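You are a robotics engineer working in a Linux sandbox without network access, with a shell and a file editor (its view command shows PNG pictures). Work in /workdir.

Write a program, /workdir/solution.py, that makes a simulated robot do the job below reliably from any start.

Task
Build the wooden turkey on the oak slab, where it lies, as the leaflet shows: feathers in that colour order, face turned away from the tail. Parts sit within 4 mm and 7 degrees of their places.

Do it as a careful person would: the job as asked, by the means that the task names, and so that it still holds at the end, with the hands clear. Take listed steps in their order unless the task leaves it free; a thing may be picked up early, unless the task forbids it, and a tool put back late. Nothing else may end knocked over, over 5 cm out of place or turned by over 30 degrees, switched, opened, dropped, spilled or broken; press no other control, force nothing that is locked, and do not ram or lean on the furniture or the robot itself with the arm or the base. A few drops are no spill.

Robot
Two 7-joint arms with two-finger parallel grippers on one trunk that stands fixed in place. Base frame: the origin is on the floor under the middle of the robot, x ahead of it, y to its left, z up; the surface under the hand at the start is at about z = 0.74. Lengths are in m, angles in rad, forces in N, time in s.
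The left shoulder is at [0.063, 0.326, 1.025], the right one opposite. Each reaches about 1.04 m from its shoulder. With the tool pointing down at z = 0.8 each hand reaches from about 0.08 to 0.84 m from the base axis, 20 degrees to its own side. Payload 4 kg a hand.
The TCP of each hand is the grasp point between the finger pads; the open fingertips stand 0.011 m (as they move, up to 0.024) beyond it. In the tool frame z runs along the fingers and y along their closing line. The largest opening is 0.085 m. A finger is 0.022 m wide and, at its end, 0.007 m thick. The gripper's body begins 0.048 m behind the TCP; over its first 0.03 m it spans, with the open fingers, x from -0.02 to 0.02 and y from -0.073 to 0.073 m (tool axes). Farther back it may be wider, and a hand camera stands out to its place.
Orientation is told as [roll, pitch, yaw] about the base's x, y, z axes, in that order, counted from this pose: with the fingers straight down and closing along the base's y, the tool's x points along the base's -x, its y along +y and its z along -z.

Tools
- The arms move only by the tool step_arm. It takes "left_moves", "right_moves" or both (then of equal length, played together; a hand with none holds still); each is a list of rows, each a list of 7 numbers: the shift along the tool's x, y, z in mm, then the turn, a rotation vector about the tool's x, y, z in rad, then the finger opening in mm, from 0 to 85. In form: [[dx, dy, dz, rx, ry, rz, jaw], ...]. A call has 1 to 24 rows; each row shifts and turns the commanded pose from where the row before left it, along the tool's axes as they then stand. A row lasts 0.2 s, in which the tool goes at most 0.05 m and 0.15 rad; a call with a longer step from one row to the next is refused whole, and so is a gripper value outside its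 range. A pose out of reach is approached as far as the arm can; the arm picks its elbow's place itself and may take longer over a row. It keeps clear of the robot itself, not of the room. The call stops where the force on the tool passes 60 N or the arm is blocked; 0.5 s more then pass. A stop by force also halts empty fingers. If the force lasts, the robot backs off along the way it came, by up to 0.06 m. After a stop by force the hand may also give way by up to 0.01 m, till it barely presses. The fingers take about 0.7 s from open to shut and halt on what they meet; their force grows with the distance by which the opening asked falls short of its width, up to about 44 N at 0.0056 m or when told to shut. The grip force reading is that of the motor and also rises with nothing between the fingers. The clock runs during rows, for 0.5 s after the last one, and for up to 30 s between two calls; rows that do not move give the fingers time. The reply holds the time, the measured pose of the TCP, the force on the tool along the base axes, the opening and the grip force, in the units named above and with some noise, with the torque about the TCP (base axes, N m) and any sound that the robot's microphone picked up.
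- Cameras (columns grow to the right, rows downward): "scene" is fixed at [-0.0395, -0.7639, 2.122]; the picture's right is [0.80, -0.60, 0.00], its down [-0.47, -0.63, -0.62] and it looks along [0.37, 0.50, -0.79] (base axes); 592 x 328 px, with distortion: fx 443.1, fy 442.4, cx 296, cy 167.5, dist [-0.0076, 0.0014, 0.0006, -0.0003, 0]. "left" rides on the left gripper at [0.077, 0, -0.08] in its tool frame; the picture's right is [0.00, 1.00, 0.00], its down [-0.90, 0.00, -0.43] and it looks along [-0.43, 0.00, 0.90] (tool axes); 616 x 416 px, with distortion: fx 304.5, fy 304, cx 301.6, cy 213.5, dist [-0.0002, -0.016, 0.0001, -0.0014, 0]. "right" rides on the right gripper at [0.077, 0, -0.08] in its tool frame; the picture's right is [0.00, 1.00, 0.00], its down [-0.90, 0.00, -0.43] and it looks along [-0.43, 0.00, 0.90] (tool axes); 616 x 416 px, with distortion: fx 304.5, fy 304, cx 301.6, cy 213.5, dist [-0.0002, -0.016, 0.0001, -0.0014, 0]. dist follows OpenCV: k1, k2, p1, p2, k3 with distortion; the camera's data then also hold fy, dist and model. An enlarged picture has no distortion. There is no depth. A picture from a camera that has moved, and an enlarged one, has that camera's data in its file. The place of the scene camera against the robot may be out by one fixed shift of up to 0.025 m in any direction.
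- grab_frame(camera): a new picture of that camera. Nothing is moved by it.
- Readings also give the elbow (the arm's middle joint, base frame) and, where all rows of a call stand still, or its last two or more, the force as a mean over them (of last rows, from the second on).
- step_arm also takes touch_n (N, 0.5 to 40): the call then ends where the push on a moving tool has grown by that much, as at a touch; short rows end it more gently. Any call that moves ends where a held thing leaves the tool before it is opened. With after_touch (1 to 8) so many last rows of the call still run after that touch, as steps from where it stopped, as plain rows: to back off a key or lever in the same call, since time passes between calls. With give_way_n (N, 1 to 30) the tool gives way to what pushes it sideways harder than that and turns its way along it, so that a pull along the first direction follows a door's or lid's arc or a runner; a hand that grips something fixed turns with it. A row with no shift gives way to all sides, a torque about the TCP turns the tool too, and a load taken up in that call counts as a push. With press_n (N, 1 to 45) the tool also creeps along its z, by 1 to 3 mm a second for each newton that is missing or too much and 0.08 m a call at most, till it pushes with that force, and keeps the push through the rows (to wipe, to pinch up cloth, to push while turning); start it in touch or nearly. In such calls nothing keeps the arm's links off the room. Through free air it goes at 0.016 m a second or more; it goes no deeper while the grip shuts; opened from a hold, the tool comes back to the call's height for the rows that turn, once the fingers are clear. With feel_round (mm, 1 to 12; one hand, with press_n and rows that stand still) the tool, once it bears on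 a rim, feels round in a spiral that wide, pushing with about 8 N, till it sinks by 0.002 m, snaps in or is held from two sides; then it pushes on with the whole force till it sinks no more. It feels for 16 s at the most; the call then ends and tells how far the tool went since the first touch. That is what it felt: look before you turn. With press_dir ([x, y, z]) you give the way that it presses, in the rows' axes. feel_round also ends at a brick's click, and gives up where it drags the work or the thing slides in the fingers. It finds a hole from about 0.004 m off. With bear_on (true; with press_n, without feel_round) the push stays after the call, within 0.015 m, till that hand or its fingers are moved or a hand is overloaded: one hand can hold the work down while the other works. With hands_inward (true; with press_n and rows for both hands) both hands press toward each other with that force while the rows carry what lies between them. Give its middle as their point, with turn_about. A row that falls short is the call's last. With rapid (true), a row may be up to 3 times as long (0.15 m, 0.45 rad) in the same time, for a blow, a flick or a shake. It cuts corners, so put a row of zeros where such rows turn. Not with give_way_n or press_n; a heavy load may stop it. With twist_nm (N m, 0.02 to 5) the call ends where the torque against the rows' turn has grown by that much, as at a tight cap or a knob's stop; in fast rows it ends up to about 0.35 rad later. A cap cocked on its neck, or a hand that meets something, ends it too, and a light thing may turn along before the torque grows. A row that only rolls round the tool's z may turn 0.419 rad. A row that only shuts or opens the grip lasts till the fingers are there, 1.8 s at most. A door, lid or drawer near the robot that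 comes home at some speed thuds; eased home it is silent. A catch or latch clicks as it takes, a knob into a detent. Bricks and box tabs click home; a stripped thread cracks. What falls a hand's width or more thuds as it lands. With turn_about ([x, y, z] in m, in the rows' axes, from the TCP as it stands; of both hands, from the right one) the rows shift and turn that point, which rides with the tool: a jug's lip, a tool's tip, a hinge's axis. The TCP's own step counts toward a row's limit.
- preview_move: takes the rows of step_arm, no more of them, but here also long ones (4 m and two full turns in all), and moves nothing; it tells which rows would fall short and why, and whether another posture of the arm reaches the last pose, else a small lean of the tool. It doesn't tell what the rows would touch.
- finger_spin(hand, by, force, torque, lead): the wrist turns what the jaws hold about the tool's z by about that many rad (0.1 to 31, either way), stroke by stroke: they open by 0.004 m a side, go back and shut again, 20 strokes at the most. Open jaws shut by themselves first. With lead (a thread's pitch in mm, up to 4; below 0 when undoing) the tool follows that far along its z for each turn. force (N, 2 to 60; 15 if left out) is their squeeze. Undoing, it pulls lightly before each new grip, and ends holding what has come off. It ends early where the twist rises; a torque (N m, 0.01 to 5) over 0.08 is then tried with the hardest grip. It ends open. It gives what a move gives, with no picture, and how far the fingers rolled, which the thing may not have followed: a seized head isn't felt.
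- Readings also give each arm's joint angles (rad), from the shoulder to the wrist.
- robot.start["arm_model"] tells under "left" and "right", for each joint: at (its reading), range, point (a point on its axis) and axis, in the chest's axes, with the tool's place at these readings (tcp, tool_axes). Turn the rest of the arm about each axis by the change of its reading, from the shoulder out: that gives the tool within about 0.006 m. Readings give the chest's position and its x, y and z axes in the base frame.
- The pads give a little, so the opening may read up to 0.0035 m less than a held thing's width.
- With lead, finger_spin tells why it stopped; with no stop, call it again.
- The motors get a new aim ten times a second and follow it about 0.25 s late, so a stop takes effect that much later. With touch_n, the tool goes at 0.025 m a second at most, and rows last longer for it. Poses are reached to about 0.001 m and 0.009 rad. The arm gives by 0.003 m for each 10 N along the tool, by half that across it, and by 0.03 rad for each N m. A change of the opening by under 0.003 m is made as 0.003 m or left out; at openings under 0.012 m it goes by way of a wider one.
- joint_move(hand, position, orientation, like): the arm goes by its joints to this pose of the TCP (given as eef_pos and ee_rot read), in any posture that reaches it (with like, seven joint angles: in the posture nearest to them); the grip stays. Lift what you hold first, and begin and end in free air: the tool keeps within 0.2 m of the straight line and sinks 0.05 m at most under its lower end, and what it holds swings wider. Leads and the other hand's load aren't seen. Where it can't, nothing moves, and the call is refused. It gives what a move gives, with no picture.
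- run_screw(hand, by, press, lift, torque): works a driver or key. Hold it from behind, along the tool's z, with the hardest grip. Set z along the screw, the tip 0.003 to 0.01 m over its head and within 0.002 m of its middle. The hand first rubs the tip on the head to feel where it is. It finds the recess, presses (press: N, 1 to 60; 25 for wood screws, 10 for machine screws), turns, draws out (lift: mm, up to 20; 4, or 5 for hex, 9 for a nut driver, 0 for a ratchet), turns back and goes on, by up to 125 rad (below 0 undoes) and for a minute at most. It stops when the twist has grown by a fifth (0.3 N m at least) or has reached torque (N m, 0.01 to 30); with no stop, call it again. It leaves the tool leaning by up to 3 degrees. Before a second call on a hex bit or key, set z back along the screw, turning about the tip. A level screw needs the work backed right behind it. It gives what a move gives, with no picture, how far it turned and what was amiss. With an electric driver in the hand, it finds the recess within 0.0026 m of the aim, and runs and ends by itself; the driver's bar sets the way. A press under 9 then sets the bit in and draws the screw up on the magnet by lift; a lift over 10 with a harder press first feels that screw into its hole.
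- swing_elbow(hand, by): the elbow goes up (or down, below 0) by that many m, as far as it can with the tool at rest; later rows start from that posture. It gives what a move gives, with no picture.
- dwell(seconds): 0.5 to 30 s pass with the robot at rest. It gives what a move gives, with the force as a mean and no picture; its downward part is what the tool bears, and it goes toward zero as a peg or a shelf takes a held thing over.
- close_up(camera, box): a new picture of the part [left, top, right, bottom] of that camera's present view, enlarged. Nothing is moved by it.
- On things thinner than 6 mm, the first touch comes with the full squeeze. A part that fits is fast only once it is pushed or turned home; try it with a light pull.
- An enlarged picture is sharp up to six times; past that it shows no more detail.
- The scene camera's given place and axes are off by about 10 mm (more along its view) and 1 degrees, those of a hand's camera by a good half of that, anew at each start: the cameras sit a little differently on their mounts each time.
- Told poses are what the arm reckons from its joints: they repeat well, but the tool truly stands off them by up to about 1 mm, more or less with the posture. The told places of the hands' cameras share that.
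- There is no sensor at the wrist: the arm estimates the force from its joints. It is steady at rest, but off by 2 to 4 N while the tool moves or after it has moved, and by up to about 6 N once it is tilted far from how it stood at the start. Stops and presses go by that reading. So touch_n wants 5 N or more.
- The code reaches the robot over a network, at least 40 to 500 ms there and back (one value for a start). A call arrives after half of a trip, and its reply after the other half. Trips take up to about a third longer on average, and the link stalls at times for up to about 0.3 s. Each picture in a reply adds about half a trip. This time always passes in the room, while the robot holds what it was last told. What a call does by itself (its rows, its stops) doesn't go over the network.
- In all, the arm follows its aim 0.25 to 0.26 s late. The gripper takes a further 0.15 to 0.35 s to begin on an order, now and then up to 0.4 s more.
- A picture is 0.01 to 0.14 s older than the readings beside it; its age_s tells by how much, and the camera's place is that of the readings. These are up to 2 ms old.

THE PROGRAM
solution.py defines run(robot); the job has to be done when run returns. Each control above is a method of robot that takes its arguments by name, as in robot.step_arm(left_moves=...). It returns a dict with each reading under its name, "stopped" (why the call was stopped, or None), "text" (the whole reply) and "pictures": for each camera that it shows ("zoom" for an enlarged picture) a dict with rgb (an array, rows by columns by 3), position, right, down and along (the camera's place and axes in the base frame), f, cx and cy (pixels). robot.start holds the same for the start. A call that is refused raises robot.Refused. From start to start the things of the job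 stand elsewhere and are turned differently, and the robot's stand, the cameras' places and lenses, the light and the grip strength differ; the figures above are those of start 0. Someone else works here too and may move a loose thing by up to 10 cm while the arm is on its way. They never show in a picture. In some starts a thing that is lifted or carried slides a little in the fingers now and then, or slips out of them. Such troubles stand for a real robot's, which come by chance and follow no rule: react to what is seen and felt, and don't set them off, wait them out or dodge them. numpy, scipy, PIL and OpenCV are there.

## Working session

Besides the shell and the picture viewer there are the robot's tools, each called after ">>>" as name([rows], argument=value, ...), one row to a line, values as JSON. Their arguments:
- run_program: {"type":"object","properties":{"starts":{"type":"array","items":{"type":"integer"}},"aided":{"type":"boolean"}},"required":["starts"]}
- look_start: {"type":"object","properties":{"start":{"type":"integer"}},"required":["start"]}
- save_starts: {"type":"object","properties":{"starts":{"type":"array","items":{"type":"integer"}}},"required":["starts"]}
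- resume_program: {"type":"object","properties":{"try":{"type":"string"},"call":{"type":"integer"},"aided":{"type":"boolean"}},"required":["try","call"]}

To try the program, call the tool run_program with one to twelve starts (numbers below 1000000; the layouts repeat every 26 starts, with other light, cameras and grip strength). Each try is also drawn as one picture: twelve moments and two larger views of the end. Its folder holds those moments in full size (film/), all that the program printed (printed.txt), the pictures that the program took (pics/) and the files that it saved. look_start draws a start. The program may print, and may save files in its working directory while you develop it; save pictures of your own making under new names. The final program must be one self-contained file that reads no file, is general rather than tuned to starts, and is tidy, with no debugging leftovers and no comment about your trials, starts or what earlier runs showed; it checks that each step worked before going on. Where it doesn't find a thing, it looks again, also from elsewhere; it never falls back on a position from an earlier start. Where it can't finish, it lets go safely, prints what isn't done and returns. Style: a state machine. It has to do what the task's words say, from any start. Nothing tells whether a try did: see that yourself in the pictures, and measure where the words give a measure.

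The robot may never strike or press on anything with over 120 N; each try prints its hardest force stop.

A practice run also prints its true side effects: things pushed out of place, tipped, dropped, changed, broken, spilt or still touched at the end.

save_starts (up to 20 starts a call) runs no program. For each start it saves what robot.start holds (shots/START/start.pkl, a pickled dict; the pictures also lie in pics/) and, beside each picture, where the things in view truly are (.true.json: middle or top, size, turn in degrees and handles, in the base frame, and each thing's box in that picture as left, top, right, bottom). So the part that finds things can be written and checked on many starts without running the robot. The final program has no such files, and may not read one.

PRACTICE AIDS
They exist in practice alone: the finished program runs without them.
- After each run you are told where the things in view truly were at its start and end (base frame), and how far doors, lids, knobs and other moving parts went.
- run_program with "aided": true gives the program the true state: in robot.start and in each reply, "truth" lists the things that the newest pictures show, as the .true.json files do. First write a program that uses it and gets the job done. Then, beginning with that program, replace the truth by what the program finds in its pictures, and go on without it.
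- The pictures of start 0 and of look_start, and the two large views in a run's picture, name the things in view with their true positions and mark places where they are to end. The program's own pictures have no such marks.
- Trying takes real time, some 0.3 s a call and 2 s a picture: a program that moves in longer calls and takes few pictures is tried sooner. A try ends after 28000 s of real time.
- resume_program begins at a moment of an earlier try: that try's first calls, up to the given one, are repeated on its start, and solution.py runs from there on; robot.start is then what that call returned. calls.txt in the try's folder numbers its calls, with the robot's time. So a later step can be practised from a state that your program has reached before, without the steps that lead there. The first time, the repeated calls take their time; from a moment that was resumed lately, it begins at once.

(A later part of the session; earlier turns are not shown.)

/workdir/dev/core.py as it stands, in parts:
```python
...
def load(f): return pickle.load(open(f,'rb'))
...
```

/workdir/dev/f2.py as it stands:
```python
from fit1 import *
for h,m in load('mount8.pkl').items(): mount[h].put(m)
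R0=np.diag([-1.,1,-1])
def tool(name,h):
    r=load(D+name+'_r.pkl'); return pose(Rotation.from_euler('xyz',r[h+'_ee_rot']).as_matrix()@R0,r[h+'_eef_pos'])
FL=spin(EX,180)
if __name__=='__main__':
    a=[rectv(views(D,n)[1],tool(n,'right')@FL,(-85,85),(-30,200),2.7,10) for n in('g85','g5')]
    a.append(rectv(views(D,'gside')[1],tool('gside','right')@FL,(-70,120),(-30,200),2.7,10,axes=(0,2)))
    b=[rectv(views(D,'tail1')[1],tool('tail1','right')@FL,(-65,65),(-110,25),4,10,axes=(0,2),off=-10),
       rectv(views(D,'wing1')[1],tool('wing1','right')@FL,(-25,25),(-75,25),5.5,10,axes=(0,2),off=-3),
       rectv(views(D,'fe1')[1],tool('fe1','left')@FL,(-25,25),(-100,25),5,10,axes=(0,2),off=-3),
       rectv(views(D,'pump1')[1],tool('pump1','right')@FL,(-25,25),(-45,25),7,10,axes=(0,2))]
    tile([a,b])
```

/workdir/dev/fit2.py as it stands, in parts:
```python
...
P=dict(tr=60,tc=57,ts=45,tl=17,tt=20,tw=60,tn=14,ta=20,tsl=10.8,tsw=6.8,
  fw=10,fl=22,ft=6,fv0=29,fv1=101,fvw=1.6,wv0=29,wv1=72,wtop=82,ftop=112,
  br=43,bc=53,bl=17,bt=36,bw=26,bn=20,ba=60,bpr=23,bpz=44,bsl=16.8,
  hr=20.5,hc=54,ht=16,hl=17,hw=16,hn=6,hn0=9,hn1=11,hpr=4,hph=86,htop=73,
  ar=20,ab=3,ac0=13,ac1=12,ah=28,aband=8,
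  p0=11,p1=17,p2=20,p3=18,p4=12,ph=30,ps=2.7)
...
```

```bash
cd /workdir && cat dev/fit2.py dev/fit1.py && python3 -c "
import pickle;print(pickle.load(open('dev/P.pkl','rb')))" && cat tab.py && python3 tab.py && cat shots/0/pics/000_scene.true.json | head -c 5000; ls shots/0/pics runs/00*
```

```text
from f2 import *
FZ=[36,50,60,68,75,82,89,96,102,107,110]; WZ=[22,27,32,38,44,50,56,62,68,74,79]
P=dict(tr=60,tc=57,ts=45,tl=17,tt=20,tw=60,tn=14,ta=20,tsl=10.8,tsw=6.8,
  fw=10,fl=22,ft=6,fv0=29,fv1=101,fvw=1.6,wv0=29,wv1=72,wtop=82,ftop=112,
  br=43,bc=53,bl=17,bt=36,bw=26,bn=20,ba=60,bpr=23,bpz=44,bsl=16.8,
  hr=20.5,hc=54,ht=16,hl=17,hw=16,hn=6,hn0=9,hn1=11,hpr=4,hph=86,htop=73,
  ar=20,ab=3,ac0=13,ac1=12,ah=28,aband=8,
  p0=11,p1=17,p2=20,p3=18,p4=12,ph=30,ps=2.7)
P.update({f'f{z}':w for z,w in zip(FZ,[5,10.3,14,16.3,17.5,18,17.5,15.3,12,7.5,3.5])})
P.update({f'w{z}':w for z,w in zip(WZ,[5,10.5,14.3,16.8,18,18,17,15,12.3,8,3.5])})
def slot(c,r,a,x,y): return mouth(shift(z=c)@spin(EX,a)@shift(z=np.sqrt(r*r-y*y/4)),x,y)
def build2(p):
    o={}
    o['tail']=Shape([plate(p['tt'],arc(p['tr'],p['tc'],90,18)+[(p['ts'],p['tl'])]),box(p['tn'],p['tw'],(0,p['tl']))],[slot(p['tc'],p['tr'],k*p['ta'],p['tsw'],p['tsl']) for k in range(-3,4)])
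    vein=lambda a,b:on_faces(p['ft'],[(-p['fvw']/2,a),(-p['fvw']/2,b),(p['fvw']/2,b),(p['fvw']/2,a)])
    o['feather']=Shape([plate(p['ft'],[(p[f'f{z}'],z) for z in FZ]+[(0,p['ftop'])]),box(p['ft'],p['fw'],(0,36))],vein(p['fv0'],p['fv1']))
    o['wing']=Shape([plate(p['ft'],[(p[f'w{z}'],z) for z in WZ]+[(0,p['wtop'])]),box(p['ft'],p['fw'],(0,22))],vein(p['wv0'],p['wv1']))
    end=np.degrees(np.arccos((p['bl']-p['bc'])/p['br']))
    o['body']=Shape([plate(p['bt'],arc(p['br'],p['bc'],end,24)),box(p['bn'],p['bw'],(0,p['bl']))],
        [slot(p['bc'],p['br'],0,6.8,p['bsl'])]+[slot(p['bc'],p['br'],s*p['ba'],6.8,10.8) for s in(-1,1)]+on_faces(p['bt'],ring(p['bpr'])+(0,p['bpz'])))
    a=arc(p['hr'],p['hc'],180,16); a=[(y,min(z,p['htop'])) for y,z in a]
    o['head']=Shape([plate(p['ht'],a),plate(p['ht'],[(p['hn0'],p['hl']),(p['hn1'],39)]),box(p['hn'],p['hw'],(0,p['hl'])),turned([(p['hpr'],72),(p['hpr'],p['hph']-1),(p['hpr']-1,p['hph'])],count=16)])
    o['hat']=Shape([turned([(p['ar'],0),(p['ar'],p['ab'])],count=32),turned([(p['ac0'],p['ab']),(p['ac1'],p['ah'])],count=32)])
    o['pumpkin']=Shape([turned([(p['p0'],0),(p['p1'],5),(p['p2'],15),(p['p3'],25),(p['p4'],p['ph'])]),turned([(p['ps'],29),(p['ps']-0.5,40)],count=12)])
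    return o
def fingers(T,w):
    tip=24
    return Thing(Shape([box(24,(w/2,w/2+14),(-15,tip+2)),box(24,(-w/2-14,-w/2),(-15,tip+2)),box(42,90,(-100,-13))]),T)
S=pose(at=(0.59,-0.025,0.748))
if __name__=='__main__':
    sh=build2(P); sets=[]; ims=[]
    def add(V,th,others=(),blurs=(3,2,1.5,1,0.7)):
        T={k:[Thing(sh[k],w,doubt(3,3)) for w in l] for k,l in th.items()}
        al=[t for l in T.values() for t in l]
        refine(V,al,others,blurs); sets.append((V,T,others)); return al
    import fit1
    bp=dict(fit1.par); bp.update(hh=16,bh=18,wh=16,th=18,fh=16,gh=16); b=fit1.build(bp); board=Thing(b['board'],S); slab=Thing(b['slab'],S)
    def held(n,h,k,L,w,turn=90):
        T=tool(n,h); add(views(D,n)[1:],{k:[T@FL@spin(EZ,turn)@shift(z=-L)]},[fingers(T,w)])
    held('tail1','right','tail',101,20); held('tail0','right','tail',101,20); held('wing1','right','wing',65,6); held('fe1','left','feather',92,6); held('fe0','left','feather',92,6); held('pump1','right','pumpkin',29,40); held('pump0','right','pumpkin',29,40)
    V=views(D5,'tailA')[1:]+views(D5,'stands')
    refine(V,[board])
    hd=pose(at=(0.635,-0.199,0.7605))@spin(EZ,-64)@spin(EY,79)@shift(z=-43)
    add(V,dict(tail=[S@shift(160,-260,1)],wing=[S@shift(55,-235,0),S@shift(55,-300,0)],head=[hd]),[board,slab])
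    V=views(D5,'feathA')[1:3]+views(D5,'feathB')[1:]; refine(V,[board])
    add(V,dict(feather=[S@shift(-55,y,0)@spin(EY,-2) for y in(170,230,290)]),[board])
    add(sum([views(D5,'body'+c)[1:] for c in 'ABC'],[]),dict(body=[pose(rot(EZ,122),(0.553,-0.421,0.74))]),[board])
    V=views(D5,'slabB')[1:]+views(D,'cL1')+views(D,'cL2')+views(D,'cR3'); refine(V,[slab])
    add(V,dict(hat=[pose(at=(0.714,0.001,0.748))],pumpkin=[pose(at=(0.748,-0.065,0.748))]),[slab])
    fit_dims(P,[k for k in P if k not in('tr','br','ftop','fl')],build2,sets,rounds=(1.5,1.2,1,0.7,0.5,0.3,0.25,0.25))
    pickle.dump(P,open('P.pkl','wb'))
    dr=lambda s,v:draw(sets[s][0][v],[t for l in sets[s][1].values() for t in l],sets[s][2])
    tile([[dr(0,0),dr(2,0),dr(3,0)],[dr(7,2),dr(7,6),dr(9,1)],[dr(9,2),dr(10,2),dr(10,3)]])
    for s in sets[7:]:
        for k,l in s[1].items():
            for t in l: print(k,tw(inv(S)@t.pose))
from core import *
import core
def build(p):
    def rack(n): return box((p[n+'x']-p[n+'w']/2,p[n+'x']+p[n+'w']/2),(p[n+'y']-p[n+'l']/2,p[n+'y']+p[n+'l']/2),(0,p[n+'h']))
    board=Shape([box((p['x0'],p['x1']),760,(-8,0))]+[rack(n) for n in 'hbwtfg'],
        [mouth(shift(p['hx'],p['hy'],p['hh']),p['hmx'],p['hmy']),mouth(shift(p['bx'],p['by'],p['bh']),p['bmx'],p['bmy'])],4)
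    slab=Shape([Solid([(x,y,z) for x,y in ring(p['sa'],p['sb'],48) for z in (0,p['sh'])]),
        turned([(p['pr'],p['sh']),(p['pr'],p['ph']-1),(p['pr']-1,p['ph'])],(p['px'],p['py']),16)],
        [mouth(shift(p['mtx'],0,p['sh']),p['mtw'],p['mtl']),mouth(shift(p['mbx'],0,p['sh']),p['mbw'],p['mbl'])],2)
    return dict(board=board,slab=slab)
par=dict(x0=-105,x1=195,hh=17,bh=17,wh=17,th=17,fh=17,gh=17,hx=-50,hy=-310,hw=28,hl=50,bx=-50,by=-190,bw=50,bl=70,wx=55,wy=-267.5,ww=28,wl=115,tx=160,ty=-260,tw=40,tl=120,fx=-55,fy=230,fw=28,fl=160,gx=65,gy=260,gw=28,gl=220,hmx=7,hmy=17,bmx=21,bmy=27,
 sa=85,sb=115,sh=32,pr=4,ph=46,px=-28,py=-74,mtx=40,mtw=15,mtl=61,mbx=-22,mbw=21,mbl=27)
D='../runs/006_start8/'; D5='../runs/005_start8/'
mount={h:Frame(np.eye(4),doubt(6,0.6)) for h in('left','right')}
def views(d,name,extra=()):
    ps=[load(f'{d}{name}.pkl')]+[load(f) for f in sorted(glob.glob(f'{d}{name}_[0-9].pkl'))]
    told=Frame(camera_pose(ps[-1]),doubt(0.6,0.08))
    return [View(p,told,mount[p['hand']]) for p in ps]
if __name__=='__main__':
    V=[];
    for n in [f'c{h}{i}' for h in 'RL' for i in range(4)]:
        if os.path.exists(D+n+'.pkl'): V+=views(D,n)
    V+=views(D5,'stands')+views(D5,'feathB')+views(D5,'feathA')+views(D5,'tailA')+views(D5,'slabB')
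    print(len(V))
    S=pose(at=(0.59,-0.025,0.748)); sh=build(par)
    board=Thing(sh['board'],S,doubt(0.3,0.02)); slab=Thing(sh['slab'],S,doubt((1,1,0.3),(0.01,0.01,0.5)))
    import time; t=time.time()
    refine(V,[board,slab],blurs=(6,4,3,2,1.5)); print(time.time()-t)
    for h in mount: print(h,tw(mount[h].pose))
    fit_dims(par,[k for k in par if k!='sh'],build,[(V,dict(board=[board],slab=[slab]),[])],rounds=(1.5,1,0.7,0.5,0.3,0.25,0.25))
    for h in mount: print(h,tw(mount[h].pose))
    print('board',tw(inv(S)@board.pose),'slab',tw(inv(S)@slab.pose))
    if 0:
      for f in dict.fromkeys(v.told for v in V): print(tw(inv(f.guess)@f.pose))
    pickle.dump({h:mount[h].pose for h in mount},open('mount8.pkl','wb'))
    tile([[draw(V[i],[board,slab]) for i in (0,1,2)],[draw(V[i],[board,slab]) for i in (12,14,24)]])
{'tr': 60, 'tc': np.float64(56.541825316301924), 'ts': np.float64(45.192829867405), 'tl': np.float64(16.425564777847338), 'tt': np.float64(20.266517483689263), 'tw': np.float64(60.25390420201906), 'tn': np.float64(13.397387643214676), 'ta': np.float64(20.239660137058323), 'tsl': np.float64(10.70011897747214), 'tsw': np.float64(6.7588587949427685), 'fw': np.float64(9.911005402048326), 'fl': 22, 'ft': np.float64(5.615517530257663), 'fv0': np.float64(29.0), 'fv1': np.float64(99.98806735623023), 'fvw': np.float64(1.6696836315804033), 'wv0': np.float64(29.0), 'wv1': np.float64(69.31764212526136), 'wtop': np.float64(81.19456050297997), 'ftop': 112, 'br': 43, 'bc': np.float64(51.919068301889915), 'bl': np.float64(15.776752538795762), 'bt': np.float64(35.86624769377615), 'bw': np.float64(25.85672997871449), 'bn': np.float64(20.264785969859222), 'ba': np.float64(65.01912466552132), 'bpr': np.float64(23.662280789582578), 'bpz': np.float64(45.175220510298296), 'bsl':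 np.float64(16.445195120718783), 'hr': np.float64(20.6488128692502), 'hc': np.float64(55.005144742608614), 'ht': np.float64(21.917078036081552), 'hl': np.float64(20.399864745412927), 'hw': np.float64(16.278014403843283), 'hn': np.float64(6.4049876037019775), 'hn0': np.float64(8.995320562142997), 'hn1': np.float64(10.374400340461529), 'hpr': np.float64(3.1187676119018763), 'hph': np.float64(84.74089540724248), 'htop': np.float64(72.95236973867236), 'ar': np.float64(21.052496294136102), 'ab': np.float64(3.817570684477886), 'ac0': np.float64(14.269336075534849), 'ac1': np.float64(12.369112813893874), 'ah': np.float64(27.485145018660965), 'aband': np.float64(8.0), 'p0': np.float64(12.593926020941643), 'p1': np.float64(17.64605303878852), 'p2': np.float64(19.68414835346903), 'p3': np.float64(16.80279832065476), 'p4': np.float64(14.774033555008918), 'ph': np.float64(27.845456606117047), 'ps': np.float64(3.4575329755604156), 'f36': np.float64(4.926942081326863), 'f50': np.float64(10.319158171059561), 'f60': np.float64(13.936846162999284), 'f68': np.float64(16.133250993672714), 'f75': np.float64(17.506701649782098), 'f82': np.float64(18.036630707884907), 'f89': np.float64(17.468739841850795), 'f96': np.float64(15.443899924939346), 'f102': np.float64(12.129735666105091), 'f107': np.float64(8.310961847176046), 'f110': np.float64(2.6518171255461844), 'w22': np.float64(4.71117399288711), 'w27': np.float64(10.467136073870586), 'w32': np.float64(14.174095016660859), 'w38': np.float64(16.645567268106507), 'w44': np.float64(17.800915951483148), 'w50': np.float64(17.747334494820915), 'w56': np.float64(16.794168769072968), 'w62': np.float64(14.94337608877387), 'w68': np.float64(12.303139812629324), 'w74': np.float64(8.76746980271416), 'w79': np.float64(4.242986756928835)}
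import json,pickle,glob
import numpy as np
for s in range(26):
    T={}
    for c in ['scene','left','right']:
        for t in json.load(open(f'shots/{s}/pics/000_{c}.true.json'))['things']:
            T[(t['name'],tuple(t['centre']))]=t
    d=pickle.load(open(f'shots/{s}/start.pkl','rb'))
    b=[t for t in T.values() if t['name']=='oak slab']
    if not b: print(s,'no slab', [t['name'] for t in T.values()]); continue
    b=b[0]
    print('---',s,'slab',b['centre'],b['yaw'],'L',d['left_eef_pos'],'R',d['right_eef_pos'])
    bc=np.array(b['centre'])
    for t in sorted(T.values(),key=lambda t:t['name']):
        if t['name']=='oak slab':continue
        if 'feather' in t['name']:continue
        print('   ',t['name'].ljust(15),np.round(np.array(t['centre'])-[bc[0],bc[1],0],3),t['yaw'],t['tilt'],t['foot_top_z'], {k:v for k,v in t.items() if k not in('name','centre','yaw','tilt','foot_top_z','size','box')} or '')
    print('    F',[(t['name'][0],*np.round(np.array(t['centre'])-[bc[0],bc[1],0],3)[:2].tolist(),t['yaw']) for t in sorted(T.values(),key=lambda t:t['centre']) if 'feather' in t['name']])
--- 0 slab [0.59, 0.025, 0.771] -90.0 L [0.4771, 0.2611, 1.0456] R [0.4999, -0.2128, 1.0163]
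    tail holder     [ 0.16  -0.26   0.807] -90.0 0 [0.749, 0.866] 
    turkey board    [0.045 0.    0.753] -90.0 0 [0.74, 0.766] 
    turkey body     [-0.014 -0.3    0.777] -173.0 92 [0.747, 0.807] 
    turkey hat      [0.176 0.048 0.762] 152.0 0 [0.748, 0.776] 
    turkey head     [ 0.063 -0.167  0.758] 87.0 79 [0.727, 0.79] 
    turkey wing     [ 0.055 -0.235  0.789] -90.0 0 [0.748, 0.83] 
    turkey wing     [ 0.055 -0.3    0.789] -90.0 0 [0.748, 0.83] 
    wooden pumpkin  [ 0.14  -0.11   0.768] 104.0 0 [0.748, 0.788] 
    F [('o', -0.057, 0.17, -90.0), ('y', -0.057, 0.23, -90.0), ('r', -0.057, 0.29, -90.0), ('o', 0.063, 0.17, -90.0), ('r', 0.063, 0.23, -90.0), ('g', 0.063, 0.29, -90.0), ('y', 0.063, 0.35, -90.0)]
--- 1 slab [0.59, -0.075, 0.771] -90.0 L [0.4473, 0.1042, 1.0347] R [0.4561, -0.2968, 1.0659]
    tail holder     [ 0.16  -0.26   0.807] -90.0 0 [0.749, 0.866] 
    turkey board    [0.045 0.    0.753] -90.0 0 [0.74, 0.766] 
    turkey body     [ 0.059 -0.431  0.788] -7.0 0 [0.74, 0.836] 
    turkey hat      [0.146 0.033 0.762] -105.0 0 [0.748, 0.776] 
    turkey head     [-0.018 -0.269  0.759] 92.0 83 [0.731, 0.787] 
    turkey wing     [ 0.055 -0.235  0.789] -90.0 0 [0.748, 0.83] 
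    turkey wing     [ 0.055 -0.3    0.789] -90.0 0 [0.748, 0.83] 
    wooden pumpkin  [ 0.142 -0.083  0.768] 17.0 0 [0.748, 0.788] 
    F [('o', -0.057, 0.17, -90.0), ('y', -0.057, 0.23, -90.0), ('r', -0.057, 0.29, -90.0), ('o', 0.063, 0.17, -90.0), ('r', 0.063, 0.23, -90.0), ('g', 0.063, 0.29, -90.0), ('y', 0.063, 0.35, -90.0)]
--- 2 slab [0.64, 0.125, 0.771] -90.0 L [0.5151, 0.3697, 1.017] R [0.4582, -0.5885, 1.0253]
    tail holder     [ 0.16  -0.26   0.807] -90.0 0 [0.749, 0.866] 
    turkey board    [0.045 0.    0.753] -90.0 0 [0.74, 0.766] 
    turkey body     [ 0.015 -0.22   0.796] 85.0 0 [0.748, 0.844] 
    turkey hat      [0.138 0.087 0.762] -112.0 0 [0.748, 0.776] 
    turkey head     [ 0.09  -0.221  0.759] 6.0 72 [0.728, 0.79] 
    turkey wing     [ 0.055 -0.235  0.789] -90.0 0 [0.748, 0.83] 
    turkey wing     [ 0.055 -0.3    0.789] -90.0 0 [0.748, 0.83] 
    wooden pumpkin  [ 0.161 -0.017  0.768] 57.0 0 [0.748, 0.788] 
    F [('o', -0.057, 0.17, -90.0), ('y', -0.057, 0.23, -90.0), ('r', -0.057, 0.29, -90.0), ('o', 0.063, 0.17, -90.0), ('r', 0.063, 0.23, -90.0), ('g', 0.063, 0.29, -90.0), ('y', 0.063, 0.35, -90.0)]
--- 3 slab [0.59, -0.025, 0.771] -90.0 L [0.4166, 0.1954, 1.0864] R [0.4128, -0.2027, 1.1006]
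    tail holder     [ 0.16  -0.26   0.807] -90.0 0 [0.749, 0.866] 
    turkey body     [ 0.104 -0.205  0.796] -85.0 0 [0.748, 0.844] 
    turkey hat      [0.186 0.019 0.762] 73.0 0 [0.748, 0.776] 
    turkey head     [-0.003 -0.253  0.758] -26.0 79 [0.727, 0.79] 
    turkey wing     [ 0.055 -0.235  0.789] -90.0 0 [0.748, 0.83] 
    turkey wing     [ 0.055 -0.3    0.789] -90.0 0 [0.748, 0.83] 
    wooden pumpkin  [ 0.178 -0.05   0.768] -17.0 0 [0.748, 0.788] 
    F [('o', -0.057, 0.17, -90.0), ('y', -0.057, 0.23, -90.0), ('r', -0.057, 0.29, -90.0), ('o', 0.063, 0.17, -90.0), ('r', 0.063, 0.23, -90.0), ('g', 0.063, 0.29, -90.0), ('y', 0.063, 0.35, -90.0)]
--- 4 slab [0.59, 0.125, 0.771] -90.0 L [0.4228, 0.3429, 1.0855] R [0.462, -0.5821, 1.0448]
    tail holder     [ 0.16  -0.26   0.807] -90.0 0 [0.749, 0.866] 
    turkey body     [-0.008 -0.224  0.796] 51.0 3 [0.747, 0.845] 
    turkey hat      [0.151 0.106 0.762] -61.0 0 [0.748, 0.776] 
    turkey head     [ 0.205 -0.173  0.757] -98.0 77 [0.728, 0.787] 
    turkey wing     [ 0.055 -0.235  0.789] -90.0 0 [0.748, 0.83] 
    turkey wing     [ 0.055 -0.3    0.789] -90.0 0 [0.748, 0.83] 
    wooden pumpkin  [ 0.138 -0.008  0.768] 129.0 0 [0.748, 0.788] 
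    F [('o', -0.057, 0.17, -90.0), ('y', -0.057, 0.23, -90.0), ('r', -0.057, 0.29, -90.0), ('o', 0.063, 0.17, -90.0), ('r', 0.063, 0.23, -90.0), ('g', 0.063, 0.29, -90.0), ('y', 0.063, 0.35, -90.0)]
--- 5 slab [0.59, 0.025, 0.771] -90.0 L [0.5018, 0.209, 1.0446] R [0.5158, -0.1695, 1.0234]
    tail holder     [ 0.16  -0.26   0.807] -90.0 0 [0.749, 0.866] 
    turkey board    [0.045 0.    0.753] -90.0 0 [0.74, 0.766] 
    turkey body     [-0.227 -0.159  0.788] -97.0 0 [0.74, 0.836] 
    turkey hat      [0.147 0.106 0.762] 81.0 0 [0.748, 0.776] 
< truncated lines 165-250 >
...0.4174, 0.1923, 1.083] R [0.4818, -0.2521, 1.0545]
    tail holder     [ 0.16  -0.26   0.807] -90.0 0 [0.749, 0.866] 
    turkey board    [0.045 0.    0.753] -90.0 0 [0.74, 0.766] 
    turkey body     [-0.174 -0.147  0.788] -1.0 0 [0.74, 0.836] 
    turkey hat      [0.181 0.096 0.762] 42.0 0 [0.748, 0.776] 
    turkey head     [-0.04  -0.419  0.754] -109.0 90 [0.74, 0.769] 
    turkey wing     [ 0.055 -0.235  0.789] -90.0 0 [0.748, 0.83] 
    turkey wing     [ 0.055 -0.3    0.789] -90.0 0 [0.748, 0.83] 
    wooden pumpkin  [ 0.144 -0.08   0.768] 59.0 0 [0.748, 0.788] 
    F [('o', -0.057, 0.17, -90.0), ('y', -0.057, 0.23, -90.0), ('r', -0.057, 0.29, -90.0), ('o', 0.063, 0.17, -90.0), ('r', 0.063, 0.23, -90.0), ('g', 0.063, 0.29, -90.0), ('y', 0.063, 0.35, -90.0)]
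--- 15 slab [0.59, 0.025, 0.771] -90.0 L [0.5062, 0.1975, 1.0182] R [0.4406, -0.1313, 1.1006]
    tail holder     [ 0.16  -0.26   0.807] -90.0 0 [0.749, 0.866] 
    turkey board    [0.045 0.    0.753] -90.0 0 [0.74, 0.766] 
    turkey body     [-0.222 -0.166  0.788] -61.0 0 [0.74, 0.836] 
    turkey hat      [0.151 0.103 0.762] 116.0 0 [0.748, 0.776] 
    turkey head     [ 0.284 -0.256  0.75 ] -78.0 79 [0.719, 0.782] 
    turkey wing     [ 0.055 -0.235  0.789] -90.0 0 [0.748, 0.83] 
    turkey wing     [ 0.055 -0.3    0.789] -90.0 0 [0.748, 0.83] 
    wooden pumpkin  [ 0.159 -0.101  0.768] -164.0 0 [0.748, 0.788] 
    F [('o', -0.057, 0.17, -90.0), ('y', -0.057, 0.23, -90.0), ('r', -0.057, 0.29, -90.0), ('o', 0.063, 0.17, -90.0), ('r', 0.063, 0.23, -90.0), ('g', 0.063, 0.29, -90.0), ('y', 0.063, 0.35, -90.0)]
--- 16 slab [0.59, 0.025, 0.771] -90.0 L [0.4912, 0.2316, 1.0585] R [0.4321, -0.1567, 1.1036]
    tail holder     [ 0.16  -0.26   0.807] -90.0 0 [0.749, 0.866] 
    turkey board    [0.045 0.    0.753] -90.0 0 [0.74, 0.766] 
    turkey body     [-0.185 -0.174  0.788] 18.0 0 [0.74, 0.836] 
    turkey hat      [0.15  0.06  0.762] -90.0 0 [0.748, 0.776] 
    turkey head     [ 0.01  -0.294  0.758] -15.0 79 [0.727, 0.79] 
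    turkey wing     [ 0.055 -0.235  0.789] -90.0 0 [0.748, 0.83] 
    turkey wing     [ 0.055 -0.3    0.789] -90.0 0 [0.748, 0.83] 
    wooden pumpkin  [ 0.167 -0.023  0.768] -45.0 0 [0.748, 0.788] 
    F [('o', -0.057, 0.17, -90.0), ('y', -0.057, 0.23, -90.0), ('r', -0.057, 0.29, -90.0), ('o', 0.063, 0.17, -90.0), ('r', 0.063, 0.23, -90.0), ('g', 0.063, 0.29, -90.0), ('y', 0.063, 0.35, -90.0)]
--- 17 slab [0.59, 0.025, 0.771] -90.0 L [0.5221, 0.2687, 1.0003] R [0.5159, -0.1703, 0.9976]
    tail holder     [ 0.16  -0.26   0.807] -90.0 0 [0.749, 0.866] 
    turkey board    [0.045 0.    0.753] -90.0 0 [0.74, 0.766] 
    turkey body     [ 0.02  -0.187  0.785] -118.0 60 [0.733, 0.837] 
    turkey hat      [0.177 0.054 0.762] -165.0 0 [0.748, 0.776] 
    turkey head     [ 0.265 -0.318  0.75 ] -33.0 79 [0.719, 0.782] 
    turkey wing     [ 0.058 -0.238  0.789] -91.0 8 [0.746, 0.832] 
    turkey wing     [ 0.055 -0.3    0.789] -90.0 0 [0.748, 0.83] 
    wooden pumpkin  [ 0.15  -0.06   0.768] -90.0 0 [0.748, 0.788] 
    F [('o', -0.057, 0.17, -90.0), ('y', -0.057, 0.23, -90.0), ('r', -0.057, 0.29, -90.0), ('o', 0.063, 0.17, -90.0), ('r', 0.063, 0.23, -90.0), ('g', 0.063, 0.29, -90.0), ('y', 0.063, 0.35, -90.0)]
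--- 18 slab [0.59, 0.075, 0.771] -90.0 L [0.4892, 0.2379, 1.0625] R [0.516, -0.1712, 1.0283]
    tail holder     [ 0.16  -0.26   0.807] -90.0 0 [0.749, 0.866] 
    turkey board    [0.045 0.    0.753] -90.0 0 [0.74, 0.766] 
    turkey body     [ 0.118 -0.423  0.788] -75.0 0 [0.74, 0.836] 
    turkey hat      [0.181 0.045 0.762] -104.0 0 [0.748, 0.776] 
    turkey head     [ 0.145 -0.131  0.758] -170.0 79 [0.727, 0.79] 
    turkey wing     [ 0.055 -0.235  0.789] -90.0 0 [0.748, 0.83] 
    turkey wing     [ 0.055 -0.3    0.789] -90.0 0 [0.748, 0.83] 
    wooden pumpkin  [ 0.118 -0.054  0.768] 2.0 0 [0.748, 0.788] 
    F [('o', -0.057, 0.17, -90.0), ('y', -0.057, 0.23, -90.0), ('r', -0.057, 0.29, -90.0), ('o', 0.063, 0.17, -90.0), ('r', 0.063, 0.23, -90.0), ('g', 0.063, 0.29, -90.0), ('y', 0.063, 0.35, -90.0)]
--- 19 slab [0.59, 0.025, 0.771] -90.0 L [0.4282, 0.1672, 1.0993] R [0.4361, -0.1471, 1.0767]
    tail holder     [ 0.16  -0.26   0.807] -90.0 0 [0.749, 0.866] 
    turkey board    [0.045 0.    0.753] -90.0 0 [0.74, 0.766] 
    turkey body     [ 0.016 -0.168  0.796] 168.0 0 [0.748, 0.844] 
    turkey hat      [0.138 0.074 0.762] -166.0 0 [0.748, 0.776] 
    turkey head     [ 0.087 -0.387  0.757] -167.0 68 [0.719, 0.794] 
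    turkey wing     [ 0.055 -0.235  0.789] -90.0 0 [0.748, 0.83] 
    turkey wing     [ 0.055 -0.3    0.789] -90.0 0 [0.748, 0.83] 
    wooden pumpkin  [ 0.179 -0.053  0.768] 62.0 0 [0.748, 0.788] 
    F [('o', -0.057, 0.17, -90.0), ('y', -0.057, 0.23, -90.0), ('r', -0.057, 0.29, -90.0), ('o', 0.063, 0.17, -90.0), ('r', 0.063, 0.23, -90.0), ('g', 0.063, 0.29, -90.0), ('y', 0.063, 0.35, -90.0)]
--- 20 slab [0.59, -0.025, 0.771] -90.0 L [0.4951, 0.2243, 1.0616] R [0.4261, -0.174, 1.0883]
    tail holder     [ 0.16  -0.26   0.807] -90.0 0 [0.749, 0.866] 
    turkey board    [0.045 0.    0.753] -90.0 0 [0.74, 0.766] 
    turkey body     [-0.134 -0.142  0.788] -77.0 0 [0.74, 0.836] 
    turkey hat      [0.163 0.107 0.762] 141.0 0 [0.748, 0.776] 
    turkey head     [-0.02  -0.348  0.759] -21.0 83 [0.731, 0.787] 
    turkey wing     [ 0.055 -0.235  0.789] -90.0 0 [0.748, 0.83] 
    turkey wing     [ 0.055 -0.3    0.789] -90.0 0 [0.748, 0.83] 
    wooden pumpkin  [ 0.183 -0.036  0.768] 31.0 0 [0.748, 0.788] 
    F [('o', -0.057, 0.17, -90.0), ('y', -0.057, 0.23, -90.0), ('r', -0.057, 0.29, -90.0), ('o', 0.063, 0.17, -90.0), ('r', 0.063, 0.23, -90.0), ('g', 0.063, 0.29, -90.0), ('y', 0.063, 0.35, -90.0)]
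--- 21 slab [0.59, 0.025, 0.771] -90.0 L [0.4275, 0.1698, 1.085] R [0.4442, -0.1196, 1.0795]
    tail holder     [ 0.16  -0.26   0.807] -90.0 0 [0.749, 0.866] 
    turkey board    [0.045 0.    0.753] -90.0 0 [0.74, 0.766] 
    turkey body     [ 0.083 -0.422  0.788] 53.0 0 [0.74, 0.836] 
    turkey hat      [0.167 0.094 0.762] -18.0 0 [0.748, 0.776] 
    turkey head     [-0.152 -0.131  0.75 ] -6.0 79 [0.719, 0.782] 
    turkey wing     [ 0.055 -0.235  0.789] -90.0 0 [0.748, 0.83] 
    turkey wing     [ 0.055 -0.3    0.789] -90.0 0 [0.748, 0.83] 
    wooden pumpkin  [ 0.123 -0.018  0.768] -79.0 0 [0.748, 0.788] 
    F [('o', -0.057, 0.17, -90.0), ('y', -0.057, 0.23, -90.0), ('r', -0.057, 0.29, -90.0), ('o', 0.063, 0.17, -90.0), ('r', 0.063, 0.23, -90.0), ('g', 0.063, 0.29, -90.0), ('y', 0.063, 0.35, -90.0)]
--- 22 slab [0.59, 0.025, 0.771] -90.0 L [0.4889, 0.238, 1.0693] R [0.4125, -0.204, 1.0787]
    tail holder     [ 0.16  -0.26   0.807] -90.0 0 [0.749, 0.866] 
    turkey board    [0.045 0.    0.753] -90.0 0 [0.74, 0.766] 
    turkey body     [-0.096 -0.486  0.758] 158.0 90 [0.74, 0.776] 
    turkey hat      [0.182 0.011 0.762] -17.0 0 [0.748, 0.776] 
    turkey head     [ 0.006 -0.216  0.759] 29.0 83 [0.731, 0.787] 
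    turkey wing     [ 0.055 -0.235  0.789] -90.0 0 [0.748, 0.83] 
    turkey wing     [ 0.055 -0.3    0.789] -90.0 0 [0.748, 0.83] 
    wooden pumpkin  [ 0.128 -0.054  0.768] 85.0 0 [0.748, 0.788] 
    F [('o', -0.057, 0.17, -90.0), ('y', -0.057, 0.23, -90.0), ('r', -0.057, 0.29, -90.0), ('o', 0.063, 0.17, -90.0), ('r', 0.063, 0.23, -90.0), ('g', 0.063, 0.29, -90.0), ('y', 0.063, 0.35, -90.0)]
--- 23 slab [0.59, 0.125, 0.771] -90.0 L [0.4765, 0.2605, 1.0638] R [0.5322, -0.1109, 1.0092]
    tail holder     [ 0.16  -0.26   0.807] -90.0 0 [0.749, 0.866] 
    turkey board    [0.045 0.    0.753] -90.0 0 [0.74, 0.766] 
    turkey body     [ 0.095 -0.258  0.796] 87.0 0 [0.748, 0.844] 
    turkey hat      [0.181 0.028 0.762] 151.0 0 [0.748, 0.776] 
    turkey head     [-0.008 -0.147  0.759] 37.0 70 [0.731, 0.788] 
    turkey wing     [ 0.055 -0.235  0.789] -90.0 0 [0.748, 0.83] 
    turkey wing     [ 0.055 -0.3    0.789] -90.0 0 [0.748, 0.83] 
    wooden pumpkin  [ 0.124 -0.064  0.768] 21.0 0 [0.748, 0.788] 
    F [('o', -0.057, 0.17, -90.0), ('y', -0.057, 0.23, -90.0), ('r', -0.057, 0.29, -90.0), ('o', 0.063, 0.17, -90.0), ('r', 0.063, 0.23, -90.0), ('g', 0.063, 0.29, -90.0), ('y', 0.063, 0.35, -90.0)]
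--- 24 slab [0.59, 0.075, 0.771] -90.0 L [0.4608, 0.288, 1.0711] R [0.4505, -0.0923, 1.0921]
    tail holder     [ 0.16  -0.26   0.807] -90.0 0 [0.749, 0.866] 
    turkey board    [0.045 0.    0.753] -90.0 0 [0.74, 0.766] 
    turkey body     [-0.013 -0.335  0.796] -85.0 0 [0.748, 0.844] 
    turkey hat      [0.174 0.084 0.762] 155.0 0 [0.748, 0.776] 
    turkey head     [ 0.095 -0.168  0.758] 130.0 79 [0.727, 0.79] 
    turkey wing     [ 0.055 -0.235  0.789] -90.0 0 [0.748, 0.83] 
    turkey wing     [ 0.055 -0.3    0.789] -90.0 0 [0.748, 0.83] 
    wooden pumpkin  [ 0.136 -0.004  0.768] 121.0 0 [0.748, 0.788] 
    F [('o', -0.057, 0.17, -90.0), ('y', -0.057, 0.23, -90.0), ('r', -0.057, 0.29, -90.0), ('o', 0.063, 0.17, -90.0), ('r', 0.063, 0.23, -90.0), ('g', 0.063, 0.29, -90.0), ('y', 0.063, 0.35, -90.0)]
--- 25 slab [0.59, 0.075, 0.771] -90.0 L [0.4798, 0.2548, 1.0043] R [0.4475, -0.1056, 1.0438]
    tail holder     [ 0.16  -0.26   0.807] -90.0 0 [0.749, 0.866] 
    turkey board    [0.045 0.    0.753] -90.0 0 [0.74, 0.766] 
    turkey body     [-0.01  -0.338  0.796] 79.0 0 [0.748, 0.844] 
    turkey hat      [0.126 0.005 0.762] -118.0 0 [0.748, 0.776] 
    turkey head     [ 0.124 -0.156  0.758] -93.0 79 [0.727, 0.79] 
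    turkey wing     [ 0.055 -0.235  0.789] -90.0 0 [0.748, 0.83] 
    turkey wing     [ 0.055 -0.3    0.789] -90.0 0 [0.748, 0.83] 
    wooden pumpkin  [ 0.181 -0.059  0.768] -173.0 0 [0.748, 0.788] 
    F [('o', -0.057, 0.17, -90.0), ('y', -0.057, 0.23, -90.0), ('r', -0.057, 0.29, -90.0), ('o', 0.063, 0.17, -90.0), ('r', 0.063, 0.23, -90.0), ('g', 0.063, 0.29, -90.0), ('y', 0.063, 0.35, -90.0)]
{"time_s": 0.0, "things": [{"name": "tail holder", "centre": [0.75, -0.235, 0.807], "size": [0.12, 0.02, 0.117], "yaw": -90.0, "tilt": 0, "foot_top_z": [0.749, 0.866], "box": [367, 183, 395, 215]}, {"name": "red feather", "centre": [0.533, 0.315, 0.804], "size": [0.036, 0.006, 0.112], "yaw": -90.0, "tilt": 2, "foot_top_z": [0.748, 0.86], "box": [240, 124, 247, 143]}, {"name": "orange feather", "centre": [0.653, 0.195, 0.804], "size": [0.036, 0.006, 0.112], "yaw": -90.0, "tilt": 2, "foot_top_z": [0.748, 0.86], "box": [283, 129, 289, 147]}, {"name": "yellow feather", "centre": [0.533, 0.255, 0.804], "size": [0.036, 0.006, 0.112], "yaw": -90.0, "tilt": 2, "foot_top_z": [0.748, 0.86], "box": [249, 134, 255, 152]}, {"name": "green feather", "centre": [0.653, 0.315, 0.804], "size": [0.036, 0.006, 0.112], "yaw": -90.0, "tilt": 2, "foot_top_z": [0.748, 0.86], "box": [265, 112, 272, 129]}, {"name": "yellow feather", "centre": [0.653, 0.375, 0.804], "size": [0.036, 0.006, 0.112], "yaw": -90.0, "tilt": 2, "foot_top_z": [0.748, 0.86], "box": [257, 103, 264, 121]}, {"name": "orange feather", "centre": [0.533, 0.195, 0.804], "size": [0.036, 0.006, 0.112], "yaw": -90.0, "tilt": 2, "foot_top_z": [0.748, 0.86], "box": [258, 143, 264, 161]}, {"name": "red feather", "centre": [0.653, 0.255, 0.804], "size": [0.036, 0.006, 0.112], "yaw": -90.0, "tilt": 2, "foot_top_z": [0.748, 0.86], "box": [274, 120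, 280, 138]}, {"name": "turkey body", "centre": [0.576, -0.275, 0.777], "size": [0.086, 0.036, 0.096], "yaw": -173.0, "tilt": 92, "foot_top_z": [0.747, 0.807], "box": [337, 225, 365, 251]}, {"name": "turkey wing", "centre": [0.645, -0.21, 0.789], "size": [0.036, 0.006, 0.082], "yaw": -90.0, "tilt": 0, "foot_top_z": [0.748, 0.83], "box": [349, 205, 357, 217]}, {"name": "turkey wing", "centre": [0.645, -0.275, 0.789], "size": [0.036, 0.006, 0.082], "yaw": -90.0, "tilt": 0, "foot_top_z": [0.748, 0.83], "box": [362, 217, 370, 230]}, {"name": "turkey head", "centre": [0.653, -0.142, 0.758], "size": [0.041, 0.029, 0.086], "yaw": 87.0, "tilt": 79, "foot_top_z": [0.727, 0.79], "box": [342, 196, 352, 206]}, {"name": "turkey hat", "centre": [0.766, 0.073, 0.762], "size": [0.042, 0.04, 0.028], "yaw": 152.0, "tilt": 0, "foot_top_z": [0.748, 0.776]}, {"name": "wooden pumpkin", "centre": [0.73, -0.085, 0.768], "size": [0.04, 0.04, 0.04], "yaw": 104.0, "tilt": 0, "foot_top_z": [0.748, 0.788], "box": [342, 177, 352, 187]}, {"name": "oak slab", "centre": [0.59, 0.025, 0.771], "size": [0.229, 0.169, 0.046], "yaw": -90.0, "tilt": 0, "foot_top_z": [0.748, 0.794], "box": [274, 157, 326, 197]}, {"name": "turkey board", "centre": [0.635, 0.025, 0.753], "size": [0.76, 0.3, 0.026], "yaw": -90.0, "tilt": 0, "foot_top_z": [0.74, 0.766], "box": [224, 106, 408, 274]}]}runs/002_start1:
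pics

runs/004_start2:
calls.txt
film
film.png
leaf0_zoom.pkl
leaf0_zoom.png
leaf1_zoom.pkl
leaf1_zoom.png
leaf2_zoom.pkl
leaf2_zoom.png
leaf3_zoom.pkl
leaf3_zoom.png
leaf4_zoom.pkl
leaf4_zoom.png
leaf_right.pkl
leaf_right.png
pics
printed.txt
sc_zoom.pkl
sc_zoom.png
solution.py

runs/005_start8:
bodyA.pkl
bodyA_0.pkl
bodyB.pkl
bodyB_0.pkl
bodyC.pkl
bodyC_0.pkl
calls.txt
feathA.pkl
feathA_0.pkl
feathA_1.pkl
feathA_2.pkl
feathB.pkl
feathB_0.pkl
film
film.png
leaf.pkl
leaf_0.pkl
leaf_1.pkl
leaf_2.pkl
leaf_3.pkl
leaf_4.pkl
leaf_5.pkl
leaf_6.pkl
pics
printed.txt
slabB.pkl
slabB_0.pkl
slabB_1.pkl
slabB_2.pkl
slabB_3.pkl
solution.py
stands.pkl
stands_0.pkl
stands_1.pkl
stands_2.pkl
tailA.pkl
tailA_0.pkl
tailA_1.pkl
tailA_2.pkl

runs/006_start8:
cL0.pkl
cL0_0.pkl
cL0_1.pkl
cL0_r.pkl
cL1.pkl
cL1_0.pkl
cL1_1.pkl
cL1_r.pkl
cL2.pkl
cL2_0.pkl
cL2_1.pkl
cL2_r.pkl
cL3.pkl
cL3_0.pkl
cL3_1.pkl
cL3_r.pkl
cR0.pkl
cR0_0.pkl
cR0_1.pkl
cR0_r.pkl
cR1.pkl
cR1_0.pkl
cR1_1.pkl
cR1_r.pkl
cR2.pkl
cR2_0.pkl
cR2_1.pkl
cR2_r.pkl
cR3.pkl
cR3_0.pkl
cR3_1.pkl
cR3_r.pkl
calls.txt
fe0.pkl
fe0_0.pkl
fe0_1.pkl
fe0_r.pkl
fe1.pkl
fe1_0.pkl
fe1_1.pkl
fe1_r.pkl
feown.pkl
film
film.png
g36.pkl
g36_0.pkl
g36_r.pkl
g5.pkl
g5_0.pkl
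g5_r.pkl
g85.pkl
g85_0.pkl
g85_r.pkl
gside.pkl
gside_0.pkl
gside_r.pkl
hat0.pkl
hat0_0.pkl
hat0_r.pkl
hat1.pkl
hat1_0.pkl
hat1_r.pkl
hatU.pkl
hatU_0.pkl
hatU_r.pkl
hatown.pkl
head0.pkl
head0_0.pkl
head0_r.pkl
head1.pkl
head1_0.pkl
head1_r.pkl
head2.pkl
head2_0.pkl
head2_r.pkl
headU.pkl
headU_0.pkl
headU_r.pkl
headown.pkl
own36.pkl
own5.pkl
own85.pkl
pics
printed.txt
pump0.pkl
pump0_0.pkl
pump0_r.pkl
pump1.pkl
pump1_0.pkl
pump1_r.pkl
pumpU.pkl
pumpU_0.pkl
pumpU_r.pkl
pumpown.pkl
solution.py
tail0.pkl
tail0_0.pkl
tail0_r.pkl
tail1.pkl
tail1_0.pkl
tail1_r.pkl
tailown.pkl
wing0.pkl
wing0_0.pkl
wing0_r.pkl
wing1.pkl
wing1_0.pkl
wing1_r.pkl
wingown.pkl

runs/007_start8:
calls.txt
film
film.png
hat0.pkl
hat0_0.pkl
hat0_r.pkl
hat1.pkl
hat1_0.pkl
hat1_r.pkl
hatU.pkl
hatU_0.pkl
hatU_r.pkl
head0.pkl
head0_0.pkl
head0_r.pkl
head1.pkl
head1_0.pkl
head1_r.pkl
head2.pkl
head2_0.pkl
head2_r.pkl
headU.pkl
headU_0.pkl
headU_r.pkl
headown.pkl
ho2_l.pkl
ho2_r.pkl
ho_l.pkl
ho_r.pkl
pics
printed.txt
solution.py

shots/0/pics:
000_left.json
000_left.png
000_left.true.json
000_right.json
000_right.png
000_right.true.json
000_scene.json
000_scene.png
000_scene.true.json
```

View /workdir/start0/pics/000_scene.png

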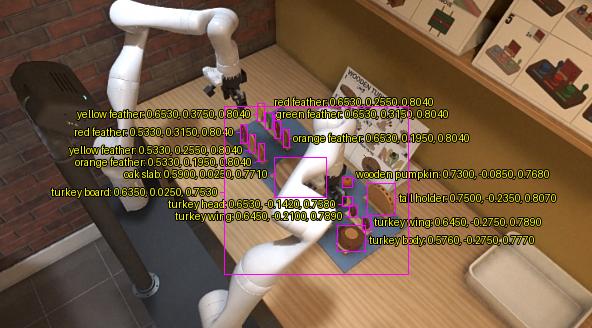

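```bash
cd /workdir && cat dev/show.py dev/rect.py && python3 dev/show.py runs/005_start8 3 leaf leaf_0 leaf_1 leaf_2 leaf_3 leaf_4 && cp v/a.png v/b.png && python3 dev/show.py runs/007_start8 3 head0_0 head1_0 head2_0 headU_0 hat0_0 hatU_0
```

```text
import sys,pickle,cv2,numpy as np
# show.py dir cols name...
d=sys.argv[1]; cols=int(sys.argv[2]); ims=[]
for n in sys.argv[3:]:
    p=pickle.load(open(f'{d}/{n}.pkl','rb')); im=p['rgb'][:,:,::-1].copy()
    if p['down'][2]>0: im=im[::-1,::-1].copy()
    im=cv2.resize(im,(616,416)); cv2.putText(im,n,(4,14),0,0.5,(255,255,255),1); ims.append(im)
while len(ims)%cols: ims.append(ims[0]*0)
cv2.imwrite('/workdir/v/a.png',np.vstack([np.hstack(ims[i:i+cols]) for i in range(0,len(ims),cols)]))
import pickle,cv2,numpy as np
def load(f): return pickle.load(open(f,'rb'))
def proj(p,X):
    d=X-p['position']; z=d@p['along']; x=(d@p['right'])/z; y=(d@p['down'])/z
    if 'dist' in p:
        k1,k2,p1,p2,k3=p['dist']; r=x*x+y*y; g=1+k1*r+k2*r*r
        x,y=x*g+2*p1*x*y+p2*(r+2*x*x),y*g+p1*(r+2*y*y)+2*p2*x*y
    return p['cx']+p['f']*x,p['cy']+p.get('fy',p['f'])*y
def rect(p,o,eu,ev,ur,vr,ppm=5,grid=10):
    u=np.arange(ur[0]*ppm,ur[1]*ppm)/ppm; v=np.arange(vr[1]*ppm,vr[0]*ppm,-1)/ppm
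    U,V=np.meshgrid(u,v); X=np.array(o)+(U[...,None]*np.array(eu)+V[...,None]*np.array(ev))/1000
    a,b=proj(p,X); im=cv2.remap(p['rgb'][:,:,::-1],a.astype('f4'),b.astype('f4'),cv2.INTER_CUBIC)
    im=np.ascontiguousarray(im); ov=im.copy()
    for g in range(-(-ur[0]//grid)*grid,ur[1],grid):
        x=int((g-ur[0])*ppm); cv2.line(ov,(x,0),(x,im.shape[0]),(0,255,0),1)
    for g in range(-(-vr[0]//grid)*grid,vr[1],grid):
        y=int((vr[1]-g)*ppm); cv2.line(ov,(0,y),(im.shape[1],y),(0,255,0),1)
    im=cv2.addWeighted(im,0.75,ov,0.25,0)
    for g in range(-(-ur[0]//grid)*grid,ur[1],grid): cv2.putText(im,str(g),(int((g-ur[0])*ppm)+1,10),0,0.33,(255,255,255),1)
    for g in range(-(-vr[0]//grid)*grid,vr[1],grid): cv2.putText(im,str(g),(1,int((vr[1]-g)*ppm)-1),0,0.33,(255,255,255),1)
    return im
def tile(rows):
    rs=[]
    for r in rows:
        h=max(i.shape[0] for i in r); rs.append(np.hstack([np.pad(i,((0,h-i.shape[0]),(0,4),(0,0))) for i in r]))
    w=max(i.shape[1] for i in rs)
    cv2.imwrite('/workdir/v/a.png',np.vstack([np.pad(i,((0,4),(0,w-i.shape[1]),(0,0))) for i in rs]))
```

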